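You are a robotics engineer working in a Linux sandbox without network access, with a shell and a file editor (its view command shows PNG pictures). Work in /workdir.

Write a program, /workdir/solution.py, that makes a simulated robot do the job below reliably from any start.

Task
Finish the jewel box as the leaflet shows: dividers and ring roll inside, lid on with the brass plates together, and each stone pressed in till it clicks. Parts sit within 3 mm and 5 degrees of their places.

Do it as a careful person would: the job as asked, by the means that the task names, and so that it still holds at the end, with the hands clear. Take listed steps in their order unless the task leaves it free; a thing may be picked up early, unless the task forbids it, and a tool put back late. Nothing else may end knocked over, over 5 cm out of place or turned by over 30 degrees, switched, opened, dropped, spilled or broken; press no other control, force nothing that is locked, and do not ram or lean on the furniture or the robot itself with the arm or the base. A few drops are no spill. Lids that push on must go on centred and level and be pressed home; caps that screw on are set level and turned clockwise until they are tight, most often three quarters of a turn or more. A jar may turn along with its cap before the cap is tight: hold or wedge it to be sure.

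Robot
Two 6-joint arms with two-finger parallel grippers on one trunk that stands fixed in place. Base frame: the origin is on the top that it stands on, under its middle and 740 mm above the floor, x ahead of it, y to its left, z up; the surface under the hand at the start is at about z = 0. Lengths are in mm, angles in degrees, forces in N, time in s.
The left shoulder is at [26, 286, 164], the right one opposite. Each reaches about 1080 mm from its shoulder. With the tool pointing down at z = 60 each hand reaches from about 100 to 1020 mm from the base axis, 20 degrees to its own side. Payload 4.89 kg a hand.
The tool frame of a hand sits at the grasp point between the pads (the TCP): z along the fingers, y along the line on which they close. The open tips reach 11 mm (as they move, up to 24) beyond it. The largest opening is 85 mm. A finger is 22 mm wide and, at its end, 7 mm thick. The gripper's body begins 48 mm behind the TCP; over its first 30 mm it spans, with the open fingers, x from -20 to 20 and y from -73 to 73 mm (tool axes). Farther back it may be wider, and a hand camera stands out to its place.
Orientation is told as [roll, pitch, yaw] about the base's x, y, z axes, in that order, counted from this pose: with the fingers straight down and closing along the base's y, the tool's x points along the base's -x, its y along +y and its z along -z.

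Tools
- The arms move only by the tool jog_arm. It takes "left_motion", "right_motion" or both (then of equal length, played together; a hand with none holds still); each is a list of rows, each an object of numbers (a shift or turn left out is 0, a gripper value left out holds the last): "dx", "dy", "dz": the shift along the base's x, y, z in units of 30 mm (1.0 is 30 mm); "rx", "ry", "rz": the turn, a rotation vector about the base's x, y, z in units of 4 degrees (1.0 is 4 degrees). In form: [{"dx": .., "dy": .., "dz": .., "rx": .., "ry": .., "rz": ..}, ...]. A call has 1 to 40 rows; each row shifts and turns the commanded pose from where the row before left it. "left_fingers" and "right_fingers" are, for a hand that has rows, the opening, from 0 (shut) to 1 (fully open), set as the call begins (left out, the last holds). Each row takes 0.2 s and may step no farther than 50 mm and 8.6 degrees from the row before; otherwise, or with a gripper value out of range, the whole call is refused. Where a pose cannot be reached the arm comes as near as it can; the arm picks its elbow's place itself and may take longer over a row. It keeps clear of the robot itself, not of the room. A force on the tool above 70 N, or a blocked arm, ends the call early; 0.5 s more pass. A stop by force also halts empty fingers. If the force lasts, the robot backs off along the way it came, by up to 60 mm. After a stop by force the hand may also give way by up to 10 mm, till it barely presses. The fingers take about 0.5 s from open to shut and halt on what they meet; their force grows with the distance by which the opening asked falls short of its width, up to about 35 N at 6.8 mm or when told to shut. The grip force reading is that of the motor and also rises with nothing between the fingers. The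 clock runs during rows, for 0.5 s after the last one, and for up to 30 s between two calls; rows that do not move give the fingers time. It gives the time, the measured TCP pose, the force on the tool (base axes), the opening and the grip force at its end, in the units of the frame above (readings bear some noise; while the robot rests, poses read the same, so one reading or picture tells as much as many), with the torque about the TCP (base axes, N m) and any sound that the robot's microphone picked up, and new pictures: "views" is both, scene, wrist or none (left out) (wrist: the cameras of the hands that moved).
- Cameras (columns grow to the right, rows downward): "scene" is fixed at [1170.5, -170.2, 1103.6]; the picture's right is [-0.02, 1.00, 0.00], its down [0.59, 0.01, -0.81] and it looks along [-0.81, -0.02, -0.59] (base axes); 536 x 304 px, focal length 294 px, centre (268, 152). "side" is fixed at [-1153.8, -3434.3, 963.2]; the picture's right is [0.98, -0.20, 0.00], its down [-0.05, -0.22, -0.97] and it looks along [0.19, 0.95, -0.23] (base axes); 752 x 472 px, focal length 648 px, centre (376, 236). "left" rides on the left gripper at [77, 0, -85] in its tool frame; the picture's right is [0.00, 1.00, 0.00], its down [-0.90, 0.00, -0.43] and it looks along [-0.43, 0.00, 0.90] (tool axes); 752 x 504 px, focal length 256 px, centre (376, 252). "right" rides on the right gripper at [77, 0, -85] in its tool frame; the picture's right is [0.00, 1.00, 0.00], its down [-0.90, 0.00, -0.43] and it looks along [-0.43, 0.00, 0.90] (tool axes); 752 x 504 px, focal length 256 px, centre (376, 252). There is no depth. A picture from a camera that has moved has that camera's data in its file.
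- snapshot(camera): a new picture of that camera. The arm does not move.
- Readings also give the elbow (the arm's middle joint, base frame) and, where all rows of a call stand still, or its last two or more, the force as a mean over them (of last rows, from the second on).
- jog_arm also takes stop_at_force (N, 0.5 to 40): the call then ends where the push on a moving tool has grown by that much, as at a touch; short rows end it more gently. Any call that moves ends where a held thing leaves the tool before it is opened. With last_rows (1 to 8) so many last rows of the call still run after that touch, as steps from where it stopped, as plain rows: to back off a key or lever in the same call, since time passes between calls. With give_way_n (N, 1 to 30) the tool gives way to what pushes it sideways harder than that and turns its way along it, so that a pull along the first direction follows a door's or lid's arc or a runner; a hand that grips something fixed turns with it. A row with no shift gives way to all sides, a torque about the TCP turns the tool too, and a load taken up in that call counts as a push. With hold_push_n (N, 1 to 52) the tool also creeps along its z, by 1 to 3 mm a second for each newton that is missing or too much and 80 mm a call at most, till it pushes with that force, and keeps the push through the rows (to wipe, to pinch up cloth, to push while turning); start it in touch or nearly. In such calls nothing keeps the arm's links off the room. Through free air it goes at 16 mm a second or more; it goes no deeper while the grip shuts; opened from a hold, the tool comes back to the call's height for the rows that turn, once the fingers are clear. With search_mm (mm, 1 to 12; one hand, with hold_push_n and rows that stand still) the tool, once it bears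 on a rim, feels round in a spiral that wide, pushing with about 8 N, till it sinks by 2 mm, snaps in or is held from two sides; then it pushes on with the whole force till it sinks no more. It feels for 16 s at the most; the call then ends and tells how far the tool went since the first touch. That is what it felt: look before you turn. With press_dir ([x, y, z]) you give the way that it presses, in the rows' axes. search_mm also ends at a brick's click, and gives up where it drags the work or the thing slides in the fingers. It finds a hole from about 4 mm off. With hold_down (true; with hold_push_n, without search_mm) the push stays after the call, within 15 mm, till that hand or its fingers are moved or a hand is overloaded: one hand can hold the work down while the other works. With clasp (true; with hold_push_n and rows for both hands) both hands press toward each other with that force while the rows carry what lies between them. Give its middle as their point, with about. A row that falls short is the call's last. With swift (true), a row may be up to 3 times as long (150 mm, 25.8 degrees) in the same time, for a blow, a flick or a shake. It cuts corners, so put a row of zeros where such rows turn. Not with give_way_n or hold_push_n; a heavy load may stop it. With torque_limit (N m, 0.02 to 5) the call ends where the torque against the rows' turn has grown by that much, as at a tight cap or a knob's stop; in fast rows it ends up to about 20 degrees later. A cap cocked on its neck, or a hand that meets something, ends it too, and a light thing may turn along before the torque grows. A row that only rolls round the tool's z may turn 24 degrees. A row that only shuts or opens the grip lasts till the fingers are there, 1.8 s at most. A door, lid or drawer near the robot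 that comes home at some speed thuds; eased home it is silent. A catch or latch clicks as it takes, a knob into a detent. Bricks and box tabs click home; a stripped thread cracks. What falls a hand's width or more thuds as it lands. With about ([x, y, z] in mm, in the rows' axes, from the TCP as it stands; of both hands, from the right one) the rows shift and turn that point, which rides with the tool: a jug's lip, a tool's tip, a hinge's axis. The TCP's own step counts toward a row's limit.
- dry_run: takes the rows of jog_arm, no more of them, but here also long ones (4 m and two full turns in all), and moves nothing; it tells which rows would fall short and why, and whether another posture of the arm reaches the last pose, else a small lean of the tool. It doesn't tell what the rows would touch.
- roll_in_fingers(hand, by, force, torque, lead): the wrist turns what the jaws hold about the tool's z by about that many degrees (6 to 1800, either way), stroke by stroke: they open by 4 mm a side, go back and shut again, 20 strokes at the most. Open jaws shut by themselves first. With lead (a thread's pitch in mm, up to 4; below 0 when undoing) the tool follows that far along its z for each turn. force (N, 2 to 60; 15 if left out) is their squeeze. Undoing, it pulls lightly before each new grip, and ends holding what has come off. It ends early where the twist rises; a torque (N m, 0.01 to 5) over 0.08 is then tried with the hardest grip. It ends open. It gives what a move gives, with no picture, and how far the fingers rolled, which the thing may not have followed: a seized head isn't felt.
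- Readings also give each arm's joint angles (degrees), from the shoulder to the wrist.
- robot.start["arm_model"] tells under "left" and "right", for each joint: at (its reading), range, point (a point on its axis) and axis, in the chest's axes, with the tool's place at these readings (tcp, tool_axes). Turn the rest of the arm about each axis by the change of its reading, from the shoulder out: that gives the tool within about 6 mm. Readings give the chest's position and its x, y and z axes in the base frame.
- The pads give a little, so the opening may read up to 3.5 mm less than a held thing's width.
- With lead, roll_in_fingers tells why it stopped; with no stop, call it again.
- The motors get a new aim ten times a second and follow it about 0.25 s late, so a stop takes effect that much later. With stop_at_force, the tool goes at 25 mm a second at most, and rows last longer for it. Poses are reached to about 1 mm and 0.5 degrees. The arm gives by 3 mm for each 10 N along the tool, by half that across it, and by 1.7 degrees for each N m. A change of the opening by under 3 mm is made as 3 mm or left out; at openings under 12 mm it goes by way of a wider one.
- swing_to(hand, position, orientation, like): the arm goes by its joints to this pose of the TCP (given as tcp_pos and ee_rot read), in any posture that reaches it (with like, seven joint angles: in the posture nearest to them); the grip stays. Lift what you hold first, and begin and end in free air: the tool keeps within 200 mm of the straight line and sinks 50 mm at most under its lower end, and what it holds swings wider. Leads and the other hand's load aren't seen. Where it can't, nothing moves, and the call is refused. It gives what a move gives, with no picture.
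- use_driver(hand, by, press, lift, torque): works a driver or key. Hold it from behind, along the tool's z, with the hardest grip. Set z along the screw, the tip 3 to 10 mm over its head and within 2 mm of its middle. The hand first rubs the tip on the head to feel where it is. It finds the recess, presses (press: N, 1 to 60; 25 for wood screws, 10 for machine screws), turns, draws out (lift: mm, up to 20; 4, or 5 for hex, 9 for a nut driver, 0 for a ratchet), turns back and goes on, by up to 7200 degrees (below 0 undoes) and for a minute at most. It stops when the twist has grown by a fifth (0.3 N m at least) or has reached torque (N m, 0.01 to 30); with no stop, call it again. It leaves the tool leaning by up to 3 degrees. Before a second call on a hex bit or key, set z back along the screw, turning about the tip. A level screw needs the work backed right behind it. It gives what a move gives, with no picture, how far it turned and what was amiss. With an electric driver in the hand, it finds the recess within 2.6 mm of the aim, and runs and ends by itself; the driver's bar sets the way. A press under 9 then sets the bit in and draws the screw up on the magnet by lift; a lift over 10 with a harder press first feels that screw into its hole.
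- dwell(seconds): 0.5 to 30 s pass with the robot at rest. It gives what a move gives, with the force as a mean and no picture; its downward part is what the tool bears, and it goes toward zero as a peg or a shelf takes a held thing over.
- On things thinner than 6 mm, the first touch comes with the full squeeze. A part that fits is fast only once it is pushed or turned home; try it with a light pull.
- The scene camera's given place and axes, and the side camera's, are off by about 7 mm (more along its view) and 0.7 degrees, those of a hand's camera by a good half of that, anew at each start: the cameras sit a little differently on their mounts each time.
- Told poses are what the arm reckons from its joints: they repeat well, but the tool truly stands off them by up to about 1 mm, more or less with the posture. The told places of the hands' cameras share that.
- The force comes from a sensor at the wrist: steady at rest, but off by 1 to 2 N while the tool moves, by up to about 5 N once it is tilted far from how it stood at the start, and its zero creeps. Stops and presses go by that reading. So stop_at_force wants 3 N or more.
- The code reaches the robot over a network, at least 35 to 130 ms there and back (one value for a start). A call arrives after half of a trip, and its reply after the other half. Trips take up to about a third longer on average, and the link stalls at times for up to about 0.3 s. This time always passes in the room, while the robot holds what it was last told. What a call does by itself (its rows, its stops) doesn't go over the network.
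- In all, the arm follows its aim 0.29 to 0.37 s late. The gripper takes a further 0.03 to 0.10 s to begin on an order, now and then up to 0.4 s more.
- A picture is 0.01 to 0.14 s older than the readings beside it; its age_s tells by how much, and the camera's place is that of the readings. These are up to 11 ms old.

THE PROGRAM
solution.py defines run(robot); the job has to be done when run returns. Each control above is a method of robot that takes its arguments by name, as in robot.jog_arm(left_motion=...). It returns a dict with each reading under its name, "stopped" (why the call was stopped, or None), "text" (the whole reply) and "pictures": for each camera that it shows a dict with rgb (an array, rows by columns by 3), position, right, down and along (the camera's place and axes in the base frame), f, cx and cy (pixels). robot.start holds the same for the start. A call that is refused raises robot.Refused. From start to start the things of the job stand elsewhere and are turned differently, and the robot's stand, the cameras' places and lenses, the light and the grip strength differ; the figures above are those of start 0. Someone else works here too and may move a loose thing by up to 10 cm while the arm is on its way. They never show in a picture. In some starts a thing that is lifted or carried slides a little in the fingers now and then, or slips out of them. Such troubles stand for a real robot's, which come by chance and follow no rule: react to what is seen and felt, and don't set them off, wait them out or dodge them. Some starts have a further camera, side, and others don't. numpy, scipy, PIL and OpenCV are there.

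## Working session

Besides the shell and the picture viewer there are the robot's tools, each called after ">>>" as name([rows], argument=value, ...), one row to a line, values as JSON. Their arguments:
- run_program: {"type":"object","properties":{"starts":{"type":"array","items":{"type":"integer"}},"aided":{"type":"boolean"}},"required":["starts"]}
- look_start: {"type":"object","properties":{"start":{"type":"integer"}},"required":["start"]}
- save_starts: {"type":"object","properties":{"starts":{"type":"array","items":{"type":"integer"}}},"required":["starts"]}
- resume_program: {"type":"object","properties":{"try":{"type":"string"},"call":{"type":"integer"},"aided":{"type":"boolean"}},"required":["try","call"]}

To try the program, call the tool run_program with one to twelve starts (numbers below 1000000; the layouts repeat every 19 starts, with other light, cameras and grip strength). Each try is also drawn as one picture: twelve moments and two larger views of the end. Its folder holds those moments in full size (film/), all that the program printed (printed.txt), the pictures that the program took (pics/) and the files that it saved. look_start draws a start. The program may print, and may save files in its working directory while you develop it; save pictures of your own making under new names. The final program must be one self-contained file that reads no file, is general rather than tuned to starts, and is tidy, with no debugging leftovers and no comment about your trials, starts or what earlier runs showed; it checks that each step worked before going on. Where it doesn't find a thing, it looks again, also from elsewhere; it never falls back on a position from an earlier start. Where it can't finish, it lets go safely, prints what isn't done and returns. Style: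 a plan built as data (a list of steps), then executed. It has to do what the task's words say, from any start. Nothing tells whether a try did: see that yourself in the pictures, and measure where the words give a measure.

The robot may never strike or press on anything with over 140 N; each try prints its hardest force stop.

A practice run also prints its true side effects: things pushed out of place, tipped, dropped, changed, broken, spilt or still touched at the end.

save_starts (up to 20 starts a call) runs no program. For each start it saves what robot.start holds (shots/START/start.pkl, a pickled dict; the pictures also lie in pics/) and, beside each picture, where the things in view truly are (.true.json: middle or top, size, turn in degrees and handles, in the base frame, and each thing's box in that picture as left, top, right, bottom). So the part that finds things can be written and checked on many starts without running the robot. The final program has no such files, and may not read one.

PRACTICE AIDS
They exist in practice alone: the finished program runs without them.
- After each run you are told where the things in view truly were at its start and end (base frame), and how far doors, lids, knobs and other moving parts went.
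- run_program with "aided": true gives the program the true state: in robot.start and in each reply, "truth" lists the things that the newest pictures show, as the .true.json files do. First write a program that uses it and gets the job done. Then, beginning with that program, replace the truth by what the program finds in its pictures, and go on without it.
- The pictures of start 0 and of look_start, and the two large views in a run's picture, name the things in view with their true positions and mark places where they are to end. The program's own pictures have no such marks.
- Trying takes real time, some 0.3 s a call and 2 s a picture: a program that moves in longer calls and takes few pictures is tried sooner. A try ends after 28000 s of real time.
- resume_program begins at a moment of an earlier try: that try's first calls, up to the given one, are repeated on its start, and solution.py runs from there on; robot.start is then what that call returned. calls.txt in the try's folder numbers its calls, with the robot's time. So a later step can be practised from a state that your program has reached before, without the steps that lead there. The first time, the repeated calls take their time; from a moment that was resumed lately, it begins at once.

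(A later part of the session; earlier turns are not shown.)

```bash
cd /workdir; cat src/h_eyes.py src/i_job.py
```

```text
# ---------------------------------------------------------------- moving about and looking

MAST = Shape([tower(ellipse(48, 48), [(1, 0), (1, 55)], "black"), block((-150, 45), 20, (0, 900), "black")])
ARM_FOOT = Shape([tower(ellipse(76, 76), [(1, 0), (1, 100)], "black"),
                  tower(ellipse(62, 62), [(1, 0), (1, 235)], "black")])
SURVEY = [(440, 250, 0), (440, -200, 0), (280, -230, 12), (270, 90, 12)]   # TCP x, y and pitch
SLOTS = 26


class Station:
    """The two arms, of which one works at a time, and what their cameras have seen."""

    def __init__(self, robot):
        self.arms = [Arm(robot, "left"), Arm(robot, "right")]
        self.fixtures = [(MAST, shift())] + [(ARM_FOOT, shift(*arm.base)) for arm in self.arms]
        kinds = ["box", "leaflet", "lid", "tray", "bead", "board", "rack", "long divider",
                 "short divider", "ring roll"] + [kind for kind, cups in CUPS.items() for _ in cups]
        self.scene = Scene([Thing(kind) for kind in kinds])

    def thing(self, kind):
        return next(thing for thing in self.scene.things if thing.kind == kind)

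    def terrain(self, *left_out):
        return Terrain(self.scene.bodies(self.arm.load, *left_out) + self.fixtures)

    def way_to(self, goal, fingers=None, terrain=None):
        arm = self.arm
        load = None
        if arm.load:      # it may have swung in the fingers
            load = np.vstack([apply(turn(y=swing) @ arm.hold, outline_points(arm.load.shape)[::2])
                              for swing in (-12, 0, 12)])
        path = arm.route(goal, terrain or self.terrain(), opening=fingers, load=load)
        return path if path is not None and arm.reaches(path) else None

    def travel(self, *goals):
        """Goes to the first of these tool poses to which there is a way, and gives that pose."""
        terrain = self.terrain()
        for goal in goals:
            path = self.way_to(goal, terrain=terrain)
            if path is not None:
                self.arm.follow(path)
                return goal
        raise OutOfReach("there is no clear way for the hand")

    def park(self, arm):
        if not arm.parked:
            arm.swing(140 * arm.sign)
            arm.parked = True

    def use(self, arm):
        """Parks the other arm behind the robot and brings this one out."""
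        self.park(next(other for other in self.arms if other is not arm))
        self.arm = arm
        if arm.parked:
            arm.swing(-25 * arm.sign)
            arm.parked = False

    def look(self):
        """Takes a picture and follows up anything that is no longer where it was."""
        view = self.arm.look()
        for thing in self.scene.things if self.arm.calibrated else ():
            if thing.pose is not None and thing.base is None and thing is not self.arm.load:
                self.scene.follow(thing, view)
        return view

    def look_at(self, thing, slant, earlier=(), facing=None):
        """A close view of a thing, or of its last place: at a slant from the vertical, from a new side."""
        arm, lost = self.arm, thing.pose is None
        target, radius = (thing.last_seen * [1, 1, 0], 330) if lost else (thing.centre, thing.shape.radius)
        terrain, others = self.terrain(), self.scene.bodies(thing, thing.base) + self.fixtures
        pitch, fingers = min(0, 25.4 + (12 if radius < 25 else -6) - slant), None if arm.load else 85
        yaws = np.arange(0, 360, 15)
        sights = np.array([(turn(z=yaw) @ turn(y=-slant))[:3, 2] for yaw in yaws])
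        faults = 400.0 * (cast(others, target + [0, 0, 4], sights)[0] < 250)
        for view in earlier:
            faults += 900 * np.maximum(sights @ unit(view.eye - target) - 0.7, 0)
        if facing is not None:
            faults += 900 * (1 - abs(np.cos(np.radians(yaws - facing))))
        distances = np.array([170, 215, 280]) + radius / 3
        tools = np.array([shift(*target + distance * sight) @ turn(z=yaw) @ turn(y=pitch) @ DOWN @
                          shift(*-MOUNT[:3, 3])
                          for yaw, sight in zip(yaws, sights) for distance in distances])
        spins = arm.posture(np.array([arm.pose, *tools])).spin
        costs = (strain(arm, shift(z=-18) @ tools, 85, terrain) + np.add.outer(faults, distances).ravel() +
                 abs(spins[1:] - spins[0]) / 3 + norm((tools - arm.pose)[:, :3, 3], axis=1) / 5)
        for k in np.argsort(costs)[:24]:
            path = self.way_to(tools[k], fingers, terrain) if costs[k] < np.inf else None
            if path is not None:
                arm.follow(path, fingers=fingers)
                return self.look()
        raise OutOfReach(f"the {thing.name} cannot be looked at")

    def look_for(self, thing):
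        """Searches round the place where a thing has gone missing."""
        views, thing.missing = [], False
        while thing.pose is None and len(views) < 3:
            views.append(self.look_at(thing, 20 * bool(views), views))
            self.scene.find(thing, views, thing.last_seen, 130 + 60 * len(views))

    def survey(self, second_look=False):
        """Looks over the whole table and finds whatever is not known."""
        arm, views = self.arm, []
        self.use(arm)
        arm.go(placed(arm.pose, [*arm.pose[:2, 3], HIGH]), fingers=85)
        for x, y, pitch in SURVEY:
            tool = shift(x, y * arm.sign, HIGH) @ turn(z=-20 * arm.sign) @ turn(y=pitch) @ DOWN
            if second_look:
                tool = shift(30, -60 * arm.sign, -20) @ tool @ turn(z=-50 * arm.sign)
            path = self.way_to(tool)
            if path is not None:
                arm.follow(path)
                views.append(self.look())
        self.search(views)
        if not arm.calibrated and self.thing("box").pose is not None:
            self.calibrate(views)
            for thing in self.scene.things:
                if thing.base is None and thing.kind != "box":
                    thing.own_pose = None
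            self.search(views)

    def search(self, views):
        box = self.thing("box")
        for thing in self.scene.things:
            if thing.pose is not None or thing.base is not None:
                continue
            if thing.kind == "leaflet" and box.pose is not None:
                self.scene.find(thing, views, box.centre, 520)
            elif not (thing.kind.endswith("divider") and self.find_in_rack(thing, views)):
                if self.scene.find(thing, views) and thing.kind in ("box", "lid", "rack", "board"):
                    if thing.level is None or thing.last_pose is None:
                        self.scene.settle(thing, views)

    def find_in_rack(self, divider, views):
        """Tries the divider in either slot of the rack; tells whether it stands there."""
        rack, shape = self.thing("rack"), divider.shape
        if rack.pose is None:
            return False
        others = self.scene.bodies(divider)
        taken = [thing.own_pose[1, 3] for thing in self.scene.things
                 if thing.base is rack and thing is not divider]
        poses = [rack.pose @ shift(x, y, 4) for x in range(-12, 13, 3) for y in (SLOTS, -SLOTS)
                 if all(y * other < 0 for other in taken)]
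        pose = max(poses, key=lambda pose: edge_support(shape, pose, views, others)[0])
        ways = [fit([(shape, pose @ turn(z=spin))], views, others, (5, 0.5, 0.5, 1, 0.3, 0.5),
                    (3, 2, 1.5), rack.pose)[0] for spin in (0, 180)[:3 - len(shape.spins)]]
        supports = [edge_support(shape, pose, views, others) for pose in ways]
        best = np.argmax([support for support, _ in supports])
        if supports[best][0] < -0.12 * supports[best][1]:
            return False
        divider.base = rack
        divider.pose = ways[best]
        return True

    def calibrate(self, views=()):
        """Learns how the camera sits on the hand by looking at the box from several sides."""
        box, close = self.thing("box"), []
        for slant, side in ((32, 90), (8, 0), (32, 90), (25, 0)):
            close.append(self.look_at(box, slant, close, yaw_of(box.pose) + side))
        views, things = close + list(views), [box] if box.base is None else [box.base, box]
        for reaches in ((22, 15, 10, 7, 5), (9, 6, 4, 2.5, 1.5)):
            if box.pose is None:
                raise Trouble("the box is not where it was")
            poses = fit([thing.body for thing in things], views, self.scene.bodies(*things), LEVEL,
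                        reaches, calibrate=True)
            things[0].pose = poses[0]
        if box.base is None and not self.scene.riders(box):
            self.scene.settle(box, views)
        self.arm.calibrated = True

    def refit(self, thing, views, play=NEARLY_LEVEL):
        """Fits a known thing closely; gives the share of its edges that are there."""
        others = self.scene.bodies(thing)
        pose = fit([thing.body], views, others, play, (5, 3, 1.5))[0]
        support, total = edge_support(thing.shape, pose, views, others)
        thing.pose = pose
        return support / max(total, 1) + 0.35

    def track(self, thing, view):
        """Fits a thing in a close view, also if it has been moved a little; tells whether it is there."""
        if thing.pose is not None and self.refit(thing, [view]) < 0.45:
            self.scene.refind(thing, view)
            if thing.pose is not None:
                thing.pose = fit([thing.body], [view], self.scene.bodies(thing), LEVEL, (12, 8, 5))[0]
                if self.refit(thing, [view]) < 0.4:
                    self.scene.doubt(thing)
        return thing.pose is not None

    def inspect(self, part):
        """Looks at a part closely, from as many sides as it takes to tell how it lies."""
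        rack, views = self.thing("rack"), []
        for slant in (0, 48, 48, 48):
            facing = yaw_of(part.pose) + 90 if part.kind.endswith("divider") else None
            try:
                views.append(self.look_at(part, slant, views, facing if len(views) < 2 else None))
            except OutOfReach:
                if len(views) < 2:
                    raise
                break
            if part.pose is None:
                raise Trouble(f"the {part.name} is not where it was")
            if part.base is rack:
                self.refit(rack, views)
                if not self.find_in_rack(part, views):
                    part.lose()
                    raise Trouble(f"the {part.name} is not in the rack")
                if len(views) > (part.kind == "long divider"):
                    break
            else:
                quality, lead = self.scene.settle(part, views)
                if quality < 0.2:
                    self.scene.doubt(part)
                    raise Trouble(f"the {part.name} is not where it was")
                if lead > 100 and len(views) > (part.kind != "lid"):
                    break
        return views


# ---------------------------------------------------------------- the job

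Step = namedtuple("Step", "kind base seat entry")    # entry: height over the seat at which it goes in
PLAN = [
    Step("short divider", "box", shift(CROSSING, 0, FLOOR) @ turn(z=90), RIM - FLOOR),
    Step("long divider", "box", shift(0, 0, FLOOR), RIM - FLOOR),
    Step("ring roll", "box", shift(26.5, 25, FLOOR), RIM - FLOOR),
    Step("lid", "box", shift(0, 0, LID_FOOT), RIM - LID_FOOT),
    *[Step(kind, "lid", shift(x, y, LID_TOP), 4.5) for kind, cups in CUPS.items() for x, y in cups],
]
ATTEMPTS = 20


class Job(Station):
    """Carries out the steps of the plan."""

    def __init__(self, robot):
        super().__init__(robot)
        self.setbacks = (Trouble, robot.Refused)
        self.seated = []
        self.doubts = 0      # how often the present part has seemed to slide

    def seat_of(self, step):
        base = self.thing(step.base)
        if base.pose is None:
            raise Trouble(f"the {base.name} is not where it was")
        return base.pose @ step.seat

    def part_for(self, step):
        """The loose part of the step's kind that is nearest to its seat; looks for it if need be."""
        for second_look in (False, True, None):
            parts = [thing for thing in self.scene.things if thing.kind == step.kind and
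                     thing not in self.seated and thing.pose is not None]
            if parts and self.thing(step.base).pose is not None:
                return min(parts, key=lambda part: norm(part.centre - self.seat_of(step)[:3, 3]))
            if second_look is not None:
                self.survey(second_look)
        raise Trouble(f"the {step.kind} or the {step.base} is not to be seen")

    def moves(self, arm, part, step):
        terrain = self.terrain(part)
        return moves_for(arm, part, self.seat_of(step), free_spots(part, self.arms, terrain), terrain)

    def choose_arm(self, part, step, shunned):
        def cost(arm):
            move = next(self.moves(arm, part, step), None)
            return (move.cost if move else 1500) + 70 * (arm is not self.arm) + 500 * shunned.count(arm)

        self.use(min(self.arms, key=cost))
        if not self.arm.calibrated:
            self.calibrate()

    def choose_move(self, part, step):
        """The best move that the robot says it can make, and the way to its start."""
        arm, terrain = self.arm, self.terrain()
        for move in self.moves(arm, part, step):
            grasp, put = part.pose @ move.grip.tool, move.goal @ move.grip.tool
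            way = arm.route(self.above(part, move), terrain, opening=move.opening)
            if way is None:
                continue
            carry = arm.route(shift(z=50) @ put, terrain, shift(z=25) @ grasp, move.grip.width)
            if carry is not None and arm.reaches(np.array([*way[::4], way[-1], grasp,
                                                           *carry[::4], carry[-1], put])):
                return move, way
        raise OutOfReach(f"the {part.name} is out of reach")

    @staticmethod
    def above(part, move):
        return part.pose @ move.grip.tool @ shift(z=-(22 + part.shape.size[2]))

    def pick(self, part, move, way, views):
        arm = self.arm
        arm.follow(way, fingers=move.opening)
        before = part.pose
        view = self.look()
        play = 3, 3, 0.01 if tilt_of(before) < 1 else 1, 0.2, 0.2, 3
        if (part.pose is None or mismatch(part.shape, part.pose, before)[0] > 3 or
                self.refit(part, [view] + views[:1], play) < 0.2):
            raise Trouble(f"the {part.name} has moved")
        grasp = part.pose @ move.grip.tool
        arm.aim(self.above(part, move), (1, 1, 3))
        if arm.feel(grasp, 8, 5):
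            arm.draw_back(40)
            raise Trouble(f"the fingers met something at the {part.name}")
        arm.aim(grasp, (1, 1, 0.7))
        off = (inv(arm.pose) @ grasp)[:3, 3]
        arm.set_fingers(0)
        if abs(arm.opening - move.grip.width) > 3:
            arm.set_fingers(move.opening)
            arm.draw_back(40)
            raise Trouble(f"the fingers missed the {part.name}")
        part.ride_on(None)
        arm.load, arm.hold = part, shift(off[0], 0, off[2]) @ inv(move.grip.tool)
        arm.rise(18)

    def has_slid(self, view):
        """Whether the held part shows elsewhere in the fingers than where it was gripped."""
        arm, part = self.arm, self.arm.load
        shape, others, swivels = part.shape, self.scene.bodies(part), part.kind == "lid"
        evidence, play = Evidence(shape, [view], others), (2, 0.3, 0.01, 0.01, 0.01, 4 if swivels else 0.1)

        def trial(slide):
            pose = fit([(shape, view.tool @ slide @ arm.hold)], [view], others, play, frame=view.tool)[0]
            support, length = edge_support(shape, pose, [view], others)
            colour, area = evidence.agreement(pose)
            return support / max(length, 1) + 0.5 * colour / max(area, 1), inv(view.tool) @ pose

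        slides = [shift(x) for x in (0, 3, -3, 6, -6)] + [turn(z=yaw) for yaw in (5, -5)] * swivels
        merit, hold = max(map(trial, slides), key=lambda trial: trial[0])
        self.debug = merit, hold
        return not alike(hold @ shift(*shape.centre), arm.hold @ shift(*shape.centre), 2, 1.5)

    def set_down(self):
        """Sets the held part down on a bare spot, as nearly upright as the grip allows."""
        arm, part, terrain = self.arm, self.arm.load, self.terrain()
        spin, tools = arm.posture(arm.pose[None]).spin, []
        for _, variants in ways_to_lie(part.shape, free_spots(part, self.arms, terrain)):
            options = [option for goals in variants
                       for option in put_options(arm, goals @ inv(arm.hold), arm.opening, spin, terrain)]
            tools += [tool for _, tool in sorted(options, key=lambda option: option[0])[:12]]
        goal = shift(z=-28) @ self.travel(*(shift(z=28) @ tool for tool in tools))
        arm.feel(shift(z=-6) @ goal, 4, 2)
        if (arm.pose - goal)[2, 3] > 2:      # one end has come down first
            arm.feel(shift(z=-4) @ goal, 14, 2)
        arm.release(arm.opening + 10)
        arm.draw_back(45)

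    def line_up(self, step, tool_at):
        """Brings the held part just over its seat, as seen from there."""
        arm, base = self.arm, self.thing(step.base)
        height = max(step.entry + 14, 32)
        for _ in range(4):
            tool = tool_at(height)
            spots = [tool]
            if step.kind == "lid":     # the lid would hide the box
                back = 135 - apply(inv(tool) @ base.pose, base.shape.points)[:, 0].max()
                spots = [tool @ shift(-back, aside) for aside in (0, 110, -110)] + spots
            self.travel(*spots)
            view = self.look()
            if self.doubts < 3 and self.has_slid(view):
                self.doubts += 1
                raise Trouble(f"the {arm.load.name} has slid in the fingers")
            if not self.track(base, view):
                self.look_for(base)
            elif norm((tool_at(height) - tool)[:3, 3]) < 8:
                if step.kind == "lid":
                    self.travel(tool_at(height))
                return arm.aim(tool_at(step.entry + 7))
        raise Trouble(f"the {base.name} is not seen clearly")

    def lower(self, step, tool_at):
        """Lowers the held part into its seat and presses it; tells whether it went in."""
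        arm = self.arm

        def sunk():
            return (arm.pose - tool_at(0))[2, 3] < min(0.65 * step.entry, 8)

        if step.kind == "ring roll":
            return not arm.feel(release_pose(step.kind, tool_at(0), arm.opening, self.terrain()), 5, 2)
        for wiggled in (False, True, True):
            if wiggled:
                arm.wiggle()
            if not arm.feel(placed(arm.pose, [*arm.pose[:2, 3], tool_at(-7)[2, 3]]), 5, 2):
                return False
            if (step.kind == "lid" and sunk()) or (step.kind in CUPS and (sunk() or wiggled)):
                arm.press(18)
            if arm.clicked or sunk():
                return True
        return False

    def seat(self, step, part, move):
        arm = self.arm
        spin = inv(self.seat_of(step)) @ move.goal
        spin = turn(z=min(part.shape.spins, key=lambda angle: abs(wrapped(angle - yaw_of(spin)))))

        def tool_at(height):
            return shift(z=height) @ self.seat_of(step) @ spin @ inv(arm.hold)

        for _ in range(2):
            self.line_up(step, tool_at)
            went_in = self.lower(step, tool_at)
            if went_in:
                arm.release(arm.opening + 9)
                part.pose = self.seat_of(step) @ spin
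            arm.rise((tool_at(step.entry + 30) - arm.pose)[2, 3])
            if went_in:
                return
        raise Trouble(f"the {part.name} does not go in")

    def lid_sits(self, lid):
        """Looks whether the lid lies level and fully down; from then on the box goes with it."""
        box, views = self.thing("box"), []
        lid.pose = box.pose @ shift(z=LID_FOOT)
        for slant in (12, 45):
            views.append(self.look_at(lid, slant, views))
        if lid.pose is None:
            return False
        lid.pose = fit([lid.body], views, self.scene.bodies(lid, box), LEVEL, (18, 12, 8, 5))[0]
        if self.refit(lid, views, FREE) < 0.4 or tilt_of(lid.pose) > 1.6 or abs(lid.pose[2, 3] - LID_FOOT) > 2:
            return False
        lid.pose, lid.level = shift(*lid.pose[:2, 3], LID_FOOT) @ turn(z=yaw_of(lid.pose)), LID_FOOT
        box.base, box.own_pose, box.missing = lid, shift(z=-LID_FOOT), False
        return True

    def sits(self, step, part):
        """Looks whether the part sits where it belongs."""
        base = self.thing(step.base)
        if step.kind == "lid":
            return self.lid_sits(part)
        part.pose = placed(part.pose, [*part.pose[:2, 3], self.seat_of(step)[2, 3]])
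        part.ride_on(base)
        view = self.look_at(part, 12)
        if not self.track(base, view):
            raise Trouble(f"the {base.name} is not where it was")
        if self.refit(part, [view], (5, 5, 1, 1, 1, 5)) > 0.3:
            distance, angle = mismatch(part.shape, part.pose, self.seat_of(step))
            if distance < 2.6 and angle < (8 if step.kind in CUPS else 4.5):
                return True
        part.ride_on(None)
        return False

    def click_in(self, stone):
        """Presses on a stone in its cup with the shut fingers."""
        arm = self.arm
        top = shift(*stone.centre) @ shift(z=stone.shape.size[2] / 2 + tip_reach(0) + 6)
        tools = np.array([top @ turn(z=yaw) @ DOWN for yaw in range(0, 360, 30)])
        spins = arm.posture(np.array([arm.pose, *tools])).spin
        costs = strain(arm, tools, 0, self.terrain()) + abs(spins[1:] - spins[0]) / 20
        arm.set_fingers(0)
        arm.aim(self.travel(*tools[np.argsort(costs)]))
        arm.press(22, 32, 40)
        arm.draw_back(30)

    def is_home(self, step, part):
        """Makes sure of a part that is at its seat: by sight, and a stone by its click."""
        if not self.arm.clicked:
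            if not self.sits(step, part):
                return False
            if step.kind not in CUPS:
                return True
            self.click_in(part)
        if self.arm.clicked:
            part.base, part.own_pose = self.thing(step.base), step.seat
        return self.arm.clicked

    def attempt(self, step, shunned):
        """Brings the step's part to its seat, or a stage nearer; gives the part once it is home."""
        for thing in self.scene.things:
            if thing.missing and thing.pose is None:
                self.look_for(thing)
        if self.arm.load:
            self.set_down()
        part = self.part_for(step)
        if not self.arm.clicked:
            self.choose_arm(part, step, shunned)
            views = self.inspect(part)
            seat = placed(self.seat_of(step), [*self.seat_of(step)[:2, 3], part.pose[2, 3]])
            if np.less(mismatch(part.shape, part.pose, seat), (3, 10)).all() and self.is_home(step, part):
                return part
            move, way = self.choose_move(part, step)
            self.pick(part, move, way, views)
            if not move.final:
                return self.set_down()
            self.seat(step, part, move)
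        return part if self.is_home(step, part) else None

    def perform(self, step):
        """Tries a step till it has worked; tells whether it has."""
        shunned, self.doubts = [], 0
        for arm in self.arms:
            arm.clicked = False
        for _ in range(ATTEMPTS):
            try:
                part = self.attempt(step, shunned)
            except self.setbacks as trouble:
                print(f"{step.kind}: {trouble}")
                if isinstance(trouble, OutOfReach):
                    shunned.append(self.arm)
            else:
                if part:
                    self.seated.append(part)
                    return True
        return False

    def withdraw(self):
        """Sets down whatever is still held and takes the hand away from the work."""
        arm = self.arm
        try:
            if arm.load:
                self.set_down()
        except self.setbacks:
            if arm.load:
                arm.feel(shift(z=-arm.pose[2, 3]) @ arm.pose, 5)
                arm.release(arm.opening + 10)
        try:
            arm.swing(20 * arm.sign)
        except self.setbacks as trouble:
            print("Withdrawing:", trouble)


def run(robot):
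    job, not_done = Job(robot), []
    for step in PLAN:
        blocked = any(earlier.base == "box" for earlier in not_done)
        if blocked or not job.perform(step):
            not_done.append(step)
    job.withdraw()
    print("Not done: " + ", ".join(step.kind for step in not_done) if not_done else "The box is finished.")
```

```bash
cd /workdir; cat src/c_views.py src/d_fit.py
```

```text
# ---------------------------------------------------------------- pictures

# Each stuff's colours lie along a line through (brightness, redness, blueness): logarithms,
# taken relative to the table top near by.
COLOURS = {
    "table": [(0.15, 0, 0), (-0.55, 0.02, -0.02)],
    "board": [(-0.45, -0.07, 0.18), (-0.8, -0.07, 0.18)],
    "paper": [(0.25, -0.03, 0.1), (-0.15, -0.04, 0.11)],
    "black": [(-1.0, -0.08, 0.17), (-1.5, -0.04, 0.1), (-2.6, 0, 0.03)],
    "wood": [(-0.5, 0.07, 0.09), (-0.9, 0.21, 0), (-1.3, 0.33, -0.12), (-2.2, 0.62, -0.08),
             (-2.3, 0.3, -0.05)],
    "velvet": [(-0.7, 0.32, 0.2), (-1.05, 0.63, 0.28), (-1.3, 0.8, 0.35), (-1.7, 0.65, 0.17)],
    "brass": [(0.4, 0, -0.15), (0.25, 0.03, -0.35), (-0.55, 0.18, -0.52), (-1.3, 0.26, -0.66)],
    "pine": [(-0.12, 0.12, -0.13), (-0.35, 0.16, -0.18), (-1.1, 0.27, -0.38)],
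    "purple": [(-0.1, 0.08, 0.38), (-0.6, 0.3, 0.8), (-0.8, 0.45, 1.0), (-1.5, 0.35, 0.6)],
    "teal": [(-0.07, -0.4, 0.13), (-0.5, -1.1, 0.15), (-1.2, -0.85, 0.05)],
    "orange": [(-0.1, 0.3, -0.2), (-0.35, 0.38, -0.4), (-0.6, 0.45, -0.8), (-0.85, 0.5, -1.3),
               (-1.3, 0.52, -0.9)],
    "red": [(-0.25, 0.45, -0.04), (-0.75, 0.9, -0.02), (-1.3, 1.2, -0.1)],
    "blue": [(-0.5, -0.22, 0.4), (-0.9, -0.45, 0.6), (-1.4, -0.55, 0.7)],
    "joint cap": [(0.15, -0.42, 0.33), (-0.3, -0.34, 0.27), (-0.8, -0.28, 0.21)],
}
GRID_LOW, GRID_STEP, GRID_SIZE = np.array([-3, -1.4, -1.5]), np.array([0.1, 0.02, 0.02]), (38, 140, 140)
MOUNT = shift(76.7, 0, -84.8) @ turn(y=-25.43) @ turn(z=90)    # the camera in the tool frame
WORKTOP = np.array([(-20, -620), (720, 560)])                  # where parts are looked for


@lru_cache(None)
def colour_table():
    """For every colour of a grid, how likely it is of each stuff."""
    grid = (np.indices(GRID_SIZE).reshape(3, -1).T * GRID_STEP + GRID_LOW).astype(np.float32)
    likely = np.zeros((len(grid), len(STUFFS)), np.float32)
    for stuff, line in COLOURS.items():
        nearest = np.inf
        for a, b in zip(line, line[1:]):
            for colour in np.linspace(a, b, 7):
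                spread = 0.032 + 0.09 * norm(colour[1:]) + 0.02 * max(0, -colour[0] - 0.8)
                scale = np.float32([1 / 0.2, 1 / spread, 1 / spread])
                nearest = np.minimum(nearest, (((grid - np.float32(colour)) * scale) ** 2).sum(1))
        likely[:, STUFFS.index(stuff)] = (1 + nearest / 6) ** -5
    return likely / (likely.sum(1, keepdims=True) + 0.002)


def tones(rgb):
    """Brightness, redness and blueness."""
    logs = np.log(rgb.astype(np.float32) + 6)
    return np.dstack([logs.mean(2), logs[..., 0] - logs[..., 1], logs[..., 2] - logs[..., 1]])


def on_worktop(points):
    return ((points[..., :2] > WORKTOP[0]) & (points[..., :2] < WORKTOP[1])).all(-1)


class View:
    """A picture of a hand camera.

    `lens` corrects the camera's told place by a shift and a turn.  It is shared by all views
    of that camera and gets better as they are fitted.
    """

    def __init__(self, picture, lens, opening):
        self.rgb, self.lens, self.focus = picture["rgb"], lens, float(picture["f"])
        self.size = np.array(self.rgb.shape[1::-1])
        self.middle = np.array([picture["cx"], picture["cy"]]) - 0.5
        self.told = shift(*picture["position"])
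        axes = np.array([picture["right"], picture["down"], picture["along"]]).T
        self.told[:3, :3] = Rotation.from_matrix(axes).as_matrix()
        self.tool = self.told @ inv(MOUNT)
        self.hand = (hand_shape(round(opening)), self.tool)
        self.layers = {}

    def camera(self, lens=None):
        lens = self.lens if lens is None else lens
        return self.told @ shift(*lens[:3]) @ turn(*lens[3:])

    @property
    def eye(self):
        return apply(self.told, self.lens[:3])

    def project(self, points, lens=None):
        pose = self.camera(lens)
        local = (points - pose[:3, 3]) @ pose[:3, :3]
        return local[..., :2] / np.maximum(local[..., 2:], 1e-3) * self.focus + self.middle

    def rays(self, pixels):
        local = np.c_[(pixels - self.middle) / self.focus, np.ones(len(pixels))]
        return unit(local) @ self.camera()[:3, :3].T

    def lattice(self, step):
        """The pixels of every step-th row and column."""
        columns, rows = (np.arange(0, size, step) for size in self.size)
        return np.dstack(np.meshgrid(columns, rows))

    def on_level(self, pixels, height):
        """Where these pixels' rays meet a level plane."""
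        rays = self.rays(pixels)
        return self.eye + rays * (height - self.eye[2]) / np.minimum(rays[:, 2:], -1e-3)

    def inside(self, pixels, margin=0):
        return ((pixels >= margin) & (pixels <= self.size - 1 - margin)).all(-1)

    @cached_property
    def smooth(self):
        return cv2.GaussianBlur(self.rgb.astype(np.float32), (0, 0), 0.7)

    @cached_property
    def white(self):
        """The table's own colour across the picture, carried on under what covers it."""
        lattice = self.lattice(8)
        small = tones(cv2.resize(self.rgb, lattice.shape[1::-1], interpolation=cv2.INTER_AREA))
        ground = self.on_level(lattice.reshape(-1, 2) + 3.5, 0).reshape(*lattice.shape[:2], 3)
        top = on_worktop(ground) & (np.hypot(small[..., 1], small[..., 2] + 0.07) < 0.13)
        if top.sum() < 50:
            return np.float32([5.1, 0, -0.07])
        bright = small[top & (small[..., 0] > np.percentile(small[top, 0], 80) - 0.45)]
        warm = bright[bright[:, 2] < np.percentile(bright[:, 2], 20) + 0.05]
        white = np.broadcast_to(np.median(warm, 0), small.shape)
        for blur in (9, 6, 5):
            off = small - white
            table = on_worktop(ground) & (off[..., 0] > -0.35) & (norm(off[..., 1:], axis=2) < 0.06)
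            weight = table.astype(np.float32)
            white = ((cv2.GaussianBlur(small * weight[..., None], (0, 0), blur) + 0.02 * white) /
                     (cv2.GaussianBlur(weight, (0, 0), blur)[..., None] + 0.02))
        return cv2.resize(white, tuple(self.size))

    @cached_property
    def shares(self):
        """For each pixel, how likely it shows each stuff.

        A stone's glints count as stone, and what is printed on paper as paper too.
        """
        cell = np.rint((tones(self.smooth) - self.white - GRID_LOW) / GRID_STEP).astype(int)
        shares = colour_table()[np.ravel_multi_index(cell.transpose(2, 0, 1), GRID_SIZE, "clip")]
        for stuff in map(STUFFS.index, ("purple", "teal", "orange")):
            filled = np.zeros(shares.shape[:2], np.uint8)
            for outline in outlines(shares[..., stuff] > 0.6, 10):
                cv2.fillConvexPoly(filled, cv2.convexHull(outline), 1)
            shares[cv2.erode(filled, np.ones((3, 3))) > 0] = np.eye(len(STUFFS))[stuff]
        paper = STUFFS.index("paper")
        sheets = cv2.morphologyEx(np.uint8(shares[..., paper] > 0.5), cv2.MORPH_OPEN, np.ones((3, 3)))
        shares[..., paper] = np.maximum(
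            shares[..., paper], cv2.drawContours(0 * sheets, outlines(sheets, 2000), -1, 1, -1))
        return shares

    def drawn(self, bodies):
        """Depth and stuff of the hand and these bodies, drawn coarsely and a little too wide."""
        lattice = self.lattice(3)
        depth = np.full(lattice.shape[:2], 1e5, np.float32)
        stuff = np.zeros(lattice.shape[:2], np.uint8)
        for shape, pose in [self.hand, *bodies]:
            key = id(shape), pose.round(2).tobytes(), self.lens.round().tobytes()
            if key not in self.layers:
                own, stuffs, _, _ = cast([(shape, pose)], self.eye, self.rays(lattice.reshape(-1, 2) + 1))
                own = np.minimum(own, 1e5).astype(np.float32).reshape(depth.shape)
                stuffs = stuffs.astype(np.uint8).reshape(depth.shape)
                wider = np.ones((3, 3))
                self.layers[key] = (cv2.erode(own, wider),
                                    np.where(own < 1e5, stuffs, cv2.dilate(stuffs, wider)))
            own, stuffs = self.layers[key]
            depth, stuff = np.minimum(depth, own), np.where(own < depth, stuffs, stuff)
        return [cv2.resize(image, tuple(self.size), interpolation=cv2.INTER_NEAREST)
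                for image in (depth, stuff)]


def sample(image, pixels):
    """The image's values at a 2-D array of pixels."""
    return cv2.remap(image, pixels.astype(np.float32), None, cv2.INTER_LINEAR,
                     borderMode=cv2.BORDER_REPLICATE)


def outlines(mask, least):
    """The outlines of a mask's patches of at least so many pixels."""
    found = cv2.findContours(mask.astype(np.uint8), cv2.RETR_EXTERNAL, cv2.CHAIN_APPROX_SIMPLE)[0]
    return [outline for outline in found if cv2.contourArea(outline) >= least]


# ---------------------------------------------------------------- fitting shapes to pictures

class Evidence:
    """How well the colours in some views speak for a shape here or there, among known bodies.

    Lenient evidence takes any colour for the shape's but that of what it might lie on.
    """

    def __init__(self, shape, views, others, lenient=False):
        self.shape, self.maps = shape, []
        ground = [stuff for stuff in map(STUFFS.index, ("table", "board")) if stuff not in shape.stuffs]
        for view in views:
            depth, behind = view.drawn(others)
            gains = {}
            for stuff in shape.stuffs:
                gain = 2 * view.shares[..., stuff] - 1
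                explained = (behind == stuff) | (behind == STUFFS.index("paper"))
                gains[stuff] = np.where(explained, np.minimum(gain, 0), gain)
            if lenient:
                gains = dict.fromkeys(gains, 1 - 2 * view.shares[..., ground].sum(2))
            self.maps.append((view, depth, gains))

    @staticmethod
    def _in_sight(view, depth, x, y, z):
        """Columns, rows and distances of points in the camera's frame, and whether they show."""
        distance, scale = np.sqrt(x * x + y * y + z * z), view.focus / np.maximum(z, 1)
        column, row = x * scale + float(view.middle[0]), y * scale + float(view.middle[1])
        return column, row, distance, distance < cv2.remap(depth, column, row, cv2.INTER_NEAREST) + 6

    def at(self, points):
        """For a 2-D array of points, how surely the views show the shape's colours there."""
        total, count = 0, 0.5
        for view, depth, gains in self.maps:
            local = apply(inv(view.camera()), points).astype(np.float32)
            column, row, _, seen = self._in_sight(view, depth, *local.transpose(2, 0, 1))
            best = np.maximum.reduce(list(gains.values()))
            total = total + seen * cv2.remap(best, column, row, cv2.INTER_LINEAR)
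            count = count + seen
        return total / count

    def rate(self, poses):
        """For each pose: the area that agrees less the area that does not, the area seen, and all."""
        skin, normals, stuffs = self.shape.skin
        score = area = whole = 0
        for view, depth, gains in self.maps:
            local = (inv(view.camera()) @ poses)[:, :3].transpose(1, 0, 2).astype(np.float32)
            column, row, distance, seen = self._in_sight(
                view, depth, *(local[..., :3] @ np.float32(skin.T) + local[..., 3:]))
            eye = inv(poses)[:, :3] @ np.r_[view.eye, 1]
            facing = np.maximum(eye @ normals.T - (skin * normals).sum(1), 0) / distance ** 3
            facing *= self.shape.unhidden[((eye - self.shape.centre) @ DIRECTIONS.T).argmax(1)]
            whole, facing = whole + facing.sum(1) / len(self.maps), facing * seen
            area = area + facing.sum(1)
            for stuff, gain in gains.items():
                score = score + (facing * cv2.remap(gain, column, row, cv2.INTER_LINEAR)) @ (stuffs == stuff)
        return score, area, whole

    def agreement(self, pose):
        """Like rate, but for one pose and pixel by pixel: agreeing less other pixels, and all."""
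        score = area = 0
        for view, depth, gains in self.maps:
            corners = view.project(apply(pose, self.shape.points))
            step = 1 + int(self.shape.radius / 45)
            low, high = np.clip([corners.min(0) // step * step, corners.max(0)], 0, view.size - 1)
            pixels = np.mgrid[int(low[0]):int(high[0]):step, int(low[1]):int(high[1]):step]
            column, row = pixels.reshape(2, -1)
            own, stuffs, _, _ = cast([(self.shape, pose)], view.eye, view.rays(np.c_[column, row]))
            seen = own < depth[row, column] + 6
            area += seen.sum() * step ** 2
            score += sum(gain[row, column] @ (seen & (stuffs == stuff))
                         for stuff, gain in gains.items()) * step ** 2
        return score, area

    def climb(self, pose, spread, rounds=6):
        """The best pose near this one, by sampling ever closer around the best."""
        chance, spread = np.random.default_rng(0), np.array(spread, float)
        middle = np.zeros(6)
        for _ in range(rounds):
            changes = np.vstack([middle, middle + spread * chance.normal(size=(79, 6))])
            poses = np.array([nudged(pose, change, self.shape.centre) for change in changes])
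            score = self.rate(poses)[0]
            best = np.argsort(-score)[:8]
            middle, spread = changes[best].mean(0), 0.3 * spread + 0.7 * changes[best].std(0)
        return poses[best[0]], score[best[0]]


CREASE = 0.91      # faces whose normals agree less than this show an edge between them
Edges = namedtuple("Edges", "view points pixels across length before after")


def expected_edges(view, shape, pose, others, outline_only=False):
    """The shape's edges that the view should show, with the stuff on either side."""
    point, along, one, two = shape.edges.transpose(1, 0, 2)
    way = apply(inv(pose), view.eye) - point
    sees_one, sees_two = (one * way).sum(1) > 0, (two * way).sum(1) > 0
    sharp = (sees_one != sees_two) | (sees_one & ((one * two).sum(1) < CREASE))
    point, along = point[sharp], along[sharp]
    world = apply(pose, point)
    pixels = view.project(world)
    step = view.project(apply(pose, point + along)) - pixels
    across = unit(step) @ [[0, 1], [-1, 0]]
    bodies = [(shape, pose), view.hand, *others]
    offsets = np.array([0, -0.3, 0.3, -3, 3])[:, None, None]
    hits = cast(bodies, view.eye, view.rays((pixels + offsets * across).reshape(-1, 2)))
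    depth, stuff, normal, number = (hit.reshape(5, len(point), *hit.shape[1:]) for hit in hits)
    depth = np.minimum(depth, 1e5)
    shows = ((stuff[1] != stuff[2]) | ((normal[1] * normal[2]).sum(1) < CREASE) |
             (abs(depth[1] - depth[2]) > 4))
    keep = (shows & view.inside(pixels, 8) & (depth[0] > norm(world - view.eye, axis=1) - 1) &
            (number[1:3] == 0).any(0) & (number != 1).all(0))
    if outline_only:
        keep &= (number[1:3] != 0).any(0)
    return Edges(view, point[keep], pixels[keep], across[keep], norm(step[keep], axis=1),
                 stuff[1, keep], stuff[2, keep])


def found_edges(edges, reach):
    """How far off each expected edge the likeliest true one lies, and how clear it is (0 to 1)."""
    view, count = edges.view, len(edges.points)
    if not count:
        return np.zeros(0), np.zeros(0)
    steps = np.arange(-np.ceil(reach) - 2, np.ceil(reach) + 2.1, 0.5)
    line = edges.pixels[:, None] + steps[:, None] * edges.across[:, None]
    along = (edges.across @ [[0, 1], [-1, 0]])[:, None]
    colours = np.mean([sample(view.smooth, line + k * along) for k in (-1, 0, 1)], 0)
    slope = norm(colours[:, 6:-2] - colours[:, 2:-6], axis=2)
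    level = colours[:, 4:-4].mean(2)
    clear = slope / (slope + 0.08 * level + 4)
    cell = np.clip(np.rint(line), 0, view.size - 1).astype(int)
    side = (view.shares[cell[..., 1], cell[..., 0], edges.before[:, None]] -
            view.shares[cell[..., 1], cell[..., 0], edges.after[:, None]])
    fitting = np.clip(side[:, :-8] - side[:, 8:], -1, 1)
    steps = steps[4:-4]
    merit = np.sqrt(slope) * clear * (1.3 + fitting) * np.exp(-0.5 * (steps / reach) ** 2)
    merit[:, 1:-1] *= (slope[:, 1:-1] >= slope[:, :-2]) & (slope[:, 1:-1] >= slope[:, 2:])
    row, peak = np.arange(count), 1 + merit[:, 1:-1].argmax(1)
    a, b, c = (slope[row, peak + k] for k in (-1, 0, 1))
    offset = steps[peak] + 0.25 * np.clip((a - c) / np.minimum(a - 2 * b + c, -1e-6), -1, 1)
    return offset, clear[row, peak] * (merit[row, peak] > 0) * (fitting[row, peak] > -0.5)


def edge_support(shape, pose, views, others):
    """The length of expected edge that is there less the length that is not, and all of it."""
    support = total = 0
    for view in views:
        edges = expected_edges(view, shape, pose, others)
        offset, clear = found_edges(edges, 2)
        support += (np.minimum(1.3 * clear, 1) * np.exp(-0.5 * (offset / 0.7) ** 2) - 0.35) @ edges.length
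        total += edges.length.sum()
    return support, total


LEVEL = (20, 20, 0.01, 0.01, 0.01, 10)     # how far a pose may be off: shifts and turns
NEARLY_LEVEL = (20, 20, 0.15, 0.05, 0.05, 10)
SLIGHT = (1, 1, 0.01, 0.01, 0.01, 0.5)
FREE = (20, 20, 10, 10, 10, 10)
LENS_PLAY = np.array([4, 4, 6, 0.5, 0.5, 0.5])


def fit(bodies, views, others, play, reaches=(4, 2.5, 1.5), frame=np.eye(4), calibrate=False):
    """The poses at which the bodies' edges best meet those in the views.

    `play` is taken along the axes of `frame`.  With `calibrate` the views' lens is fitted too.
    Edges are sought within each of `reaches` (pixels) in turn, from afar only the outline.
    """
    axes, lens = frame[:3, :3], views[0].lens
    scale = np.r_[np.tile(play, len(bodies)), LENS_PLAY if calibrate else []]
    state = np.r_[np.zeros(6 * len(bodies)), lens if calibrate else []]

    def poses_of(values):
        return [nudged(pose, np.r_[axes @ change[:3], axes @ change[3:]], shape.centre)
                for (shape, pose), change in zip(bodies, values[:6 * len(bodies)].reshape(-1, 6))]

    def misses(values):
        poses, trial = poses_of(values), values[-6:] if calibrate else None
        return np.concatenate([((edges.view.project(apply(poses[index], edges.points), trial) -
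                                 edges.pixels) * edges.across).sum(1) - offset
                               for index, edges, offset, _ in seen])

    for reach in reaches:
        now = [(shape, pose) for (shape, _), pose in zip(bodies, poses_of(state))]
        seen = []
        for (index, body), view in product(enumerate(now), views):
            edges = expected_edges(view, *body, now[:index] + now[index + 1:] + others, reach > 5)
            seen.append((index, edges, *found_edges(edges, reach)))
        trust = np.concatenate([clear ** 2 * edges.length / 3 for _, edges, _, clear in seen])
        start = state
        base = misses(start)
        slopes = np.array([(misses(start + 0.01 * step) - base) / 0.01 for step in np.eye(len(state))]).T
        for width in np.geomspace(reach, reach / 4, 6):
            weight = trust / (1 + ((base + slopes @ (state - start)) / width) ** 2) ** 2
            weighted = slopes.T * weight
            state = np.linalg.solve(weighted @ slopes + np.diag(scale ** -2),
                                    weighted @ (slopes @ start - base))
        if calibrate:
            lens[:] = state[-6:]
    return poses_of(state)
```

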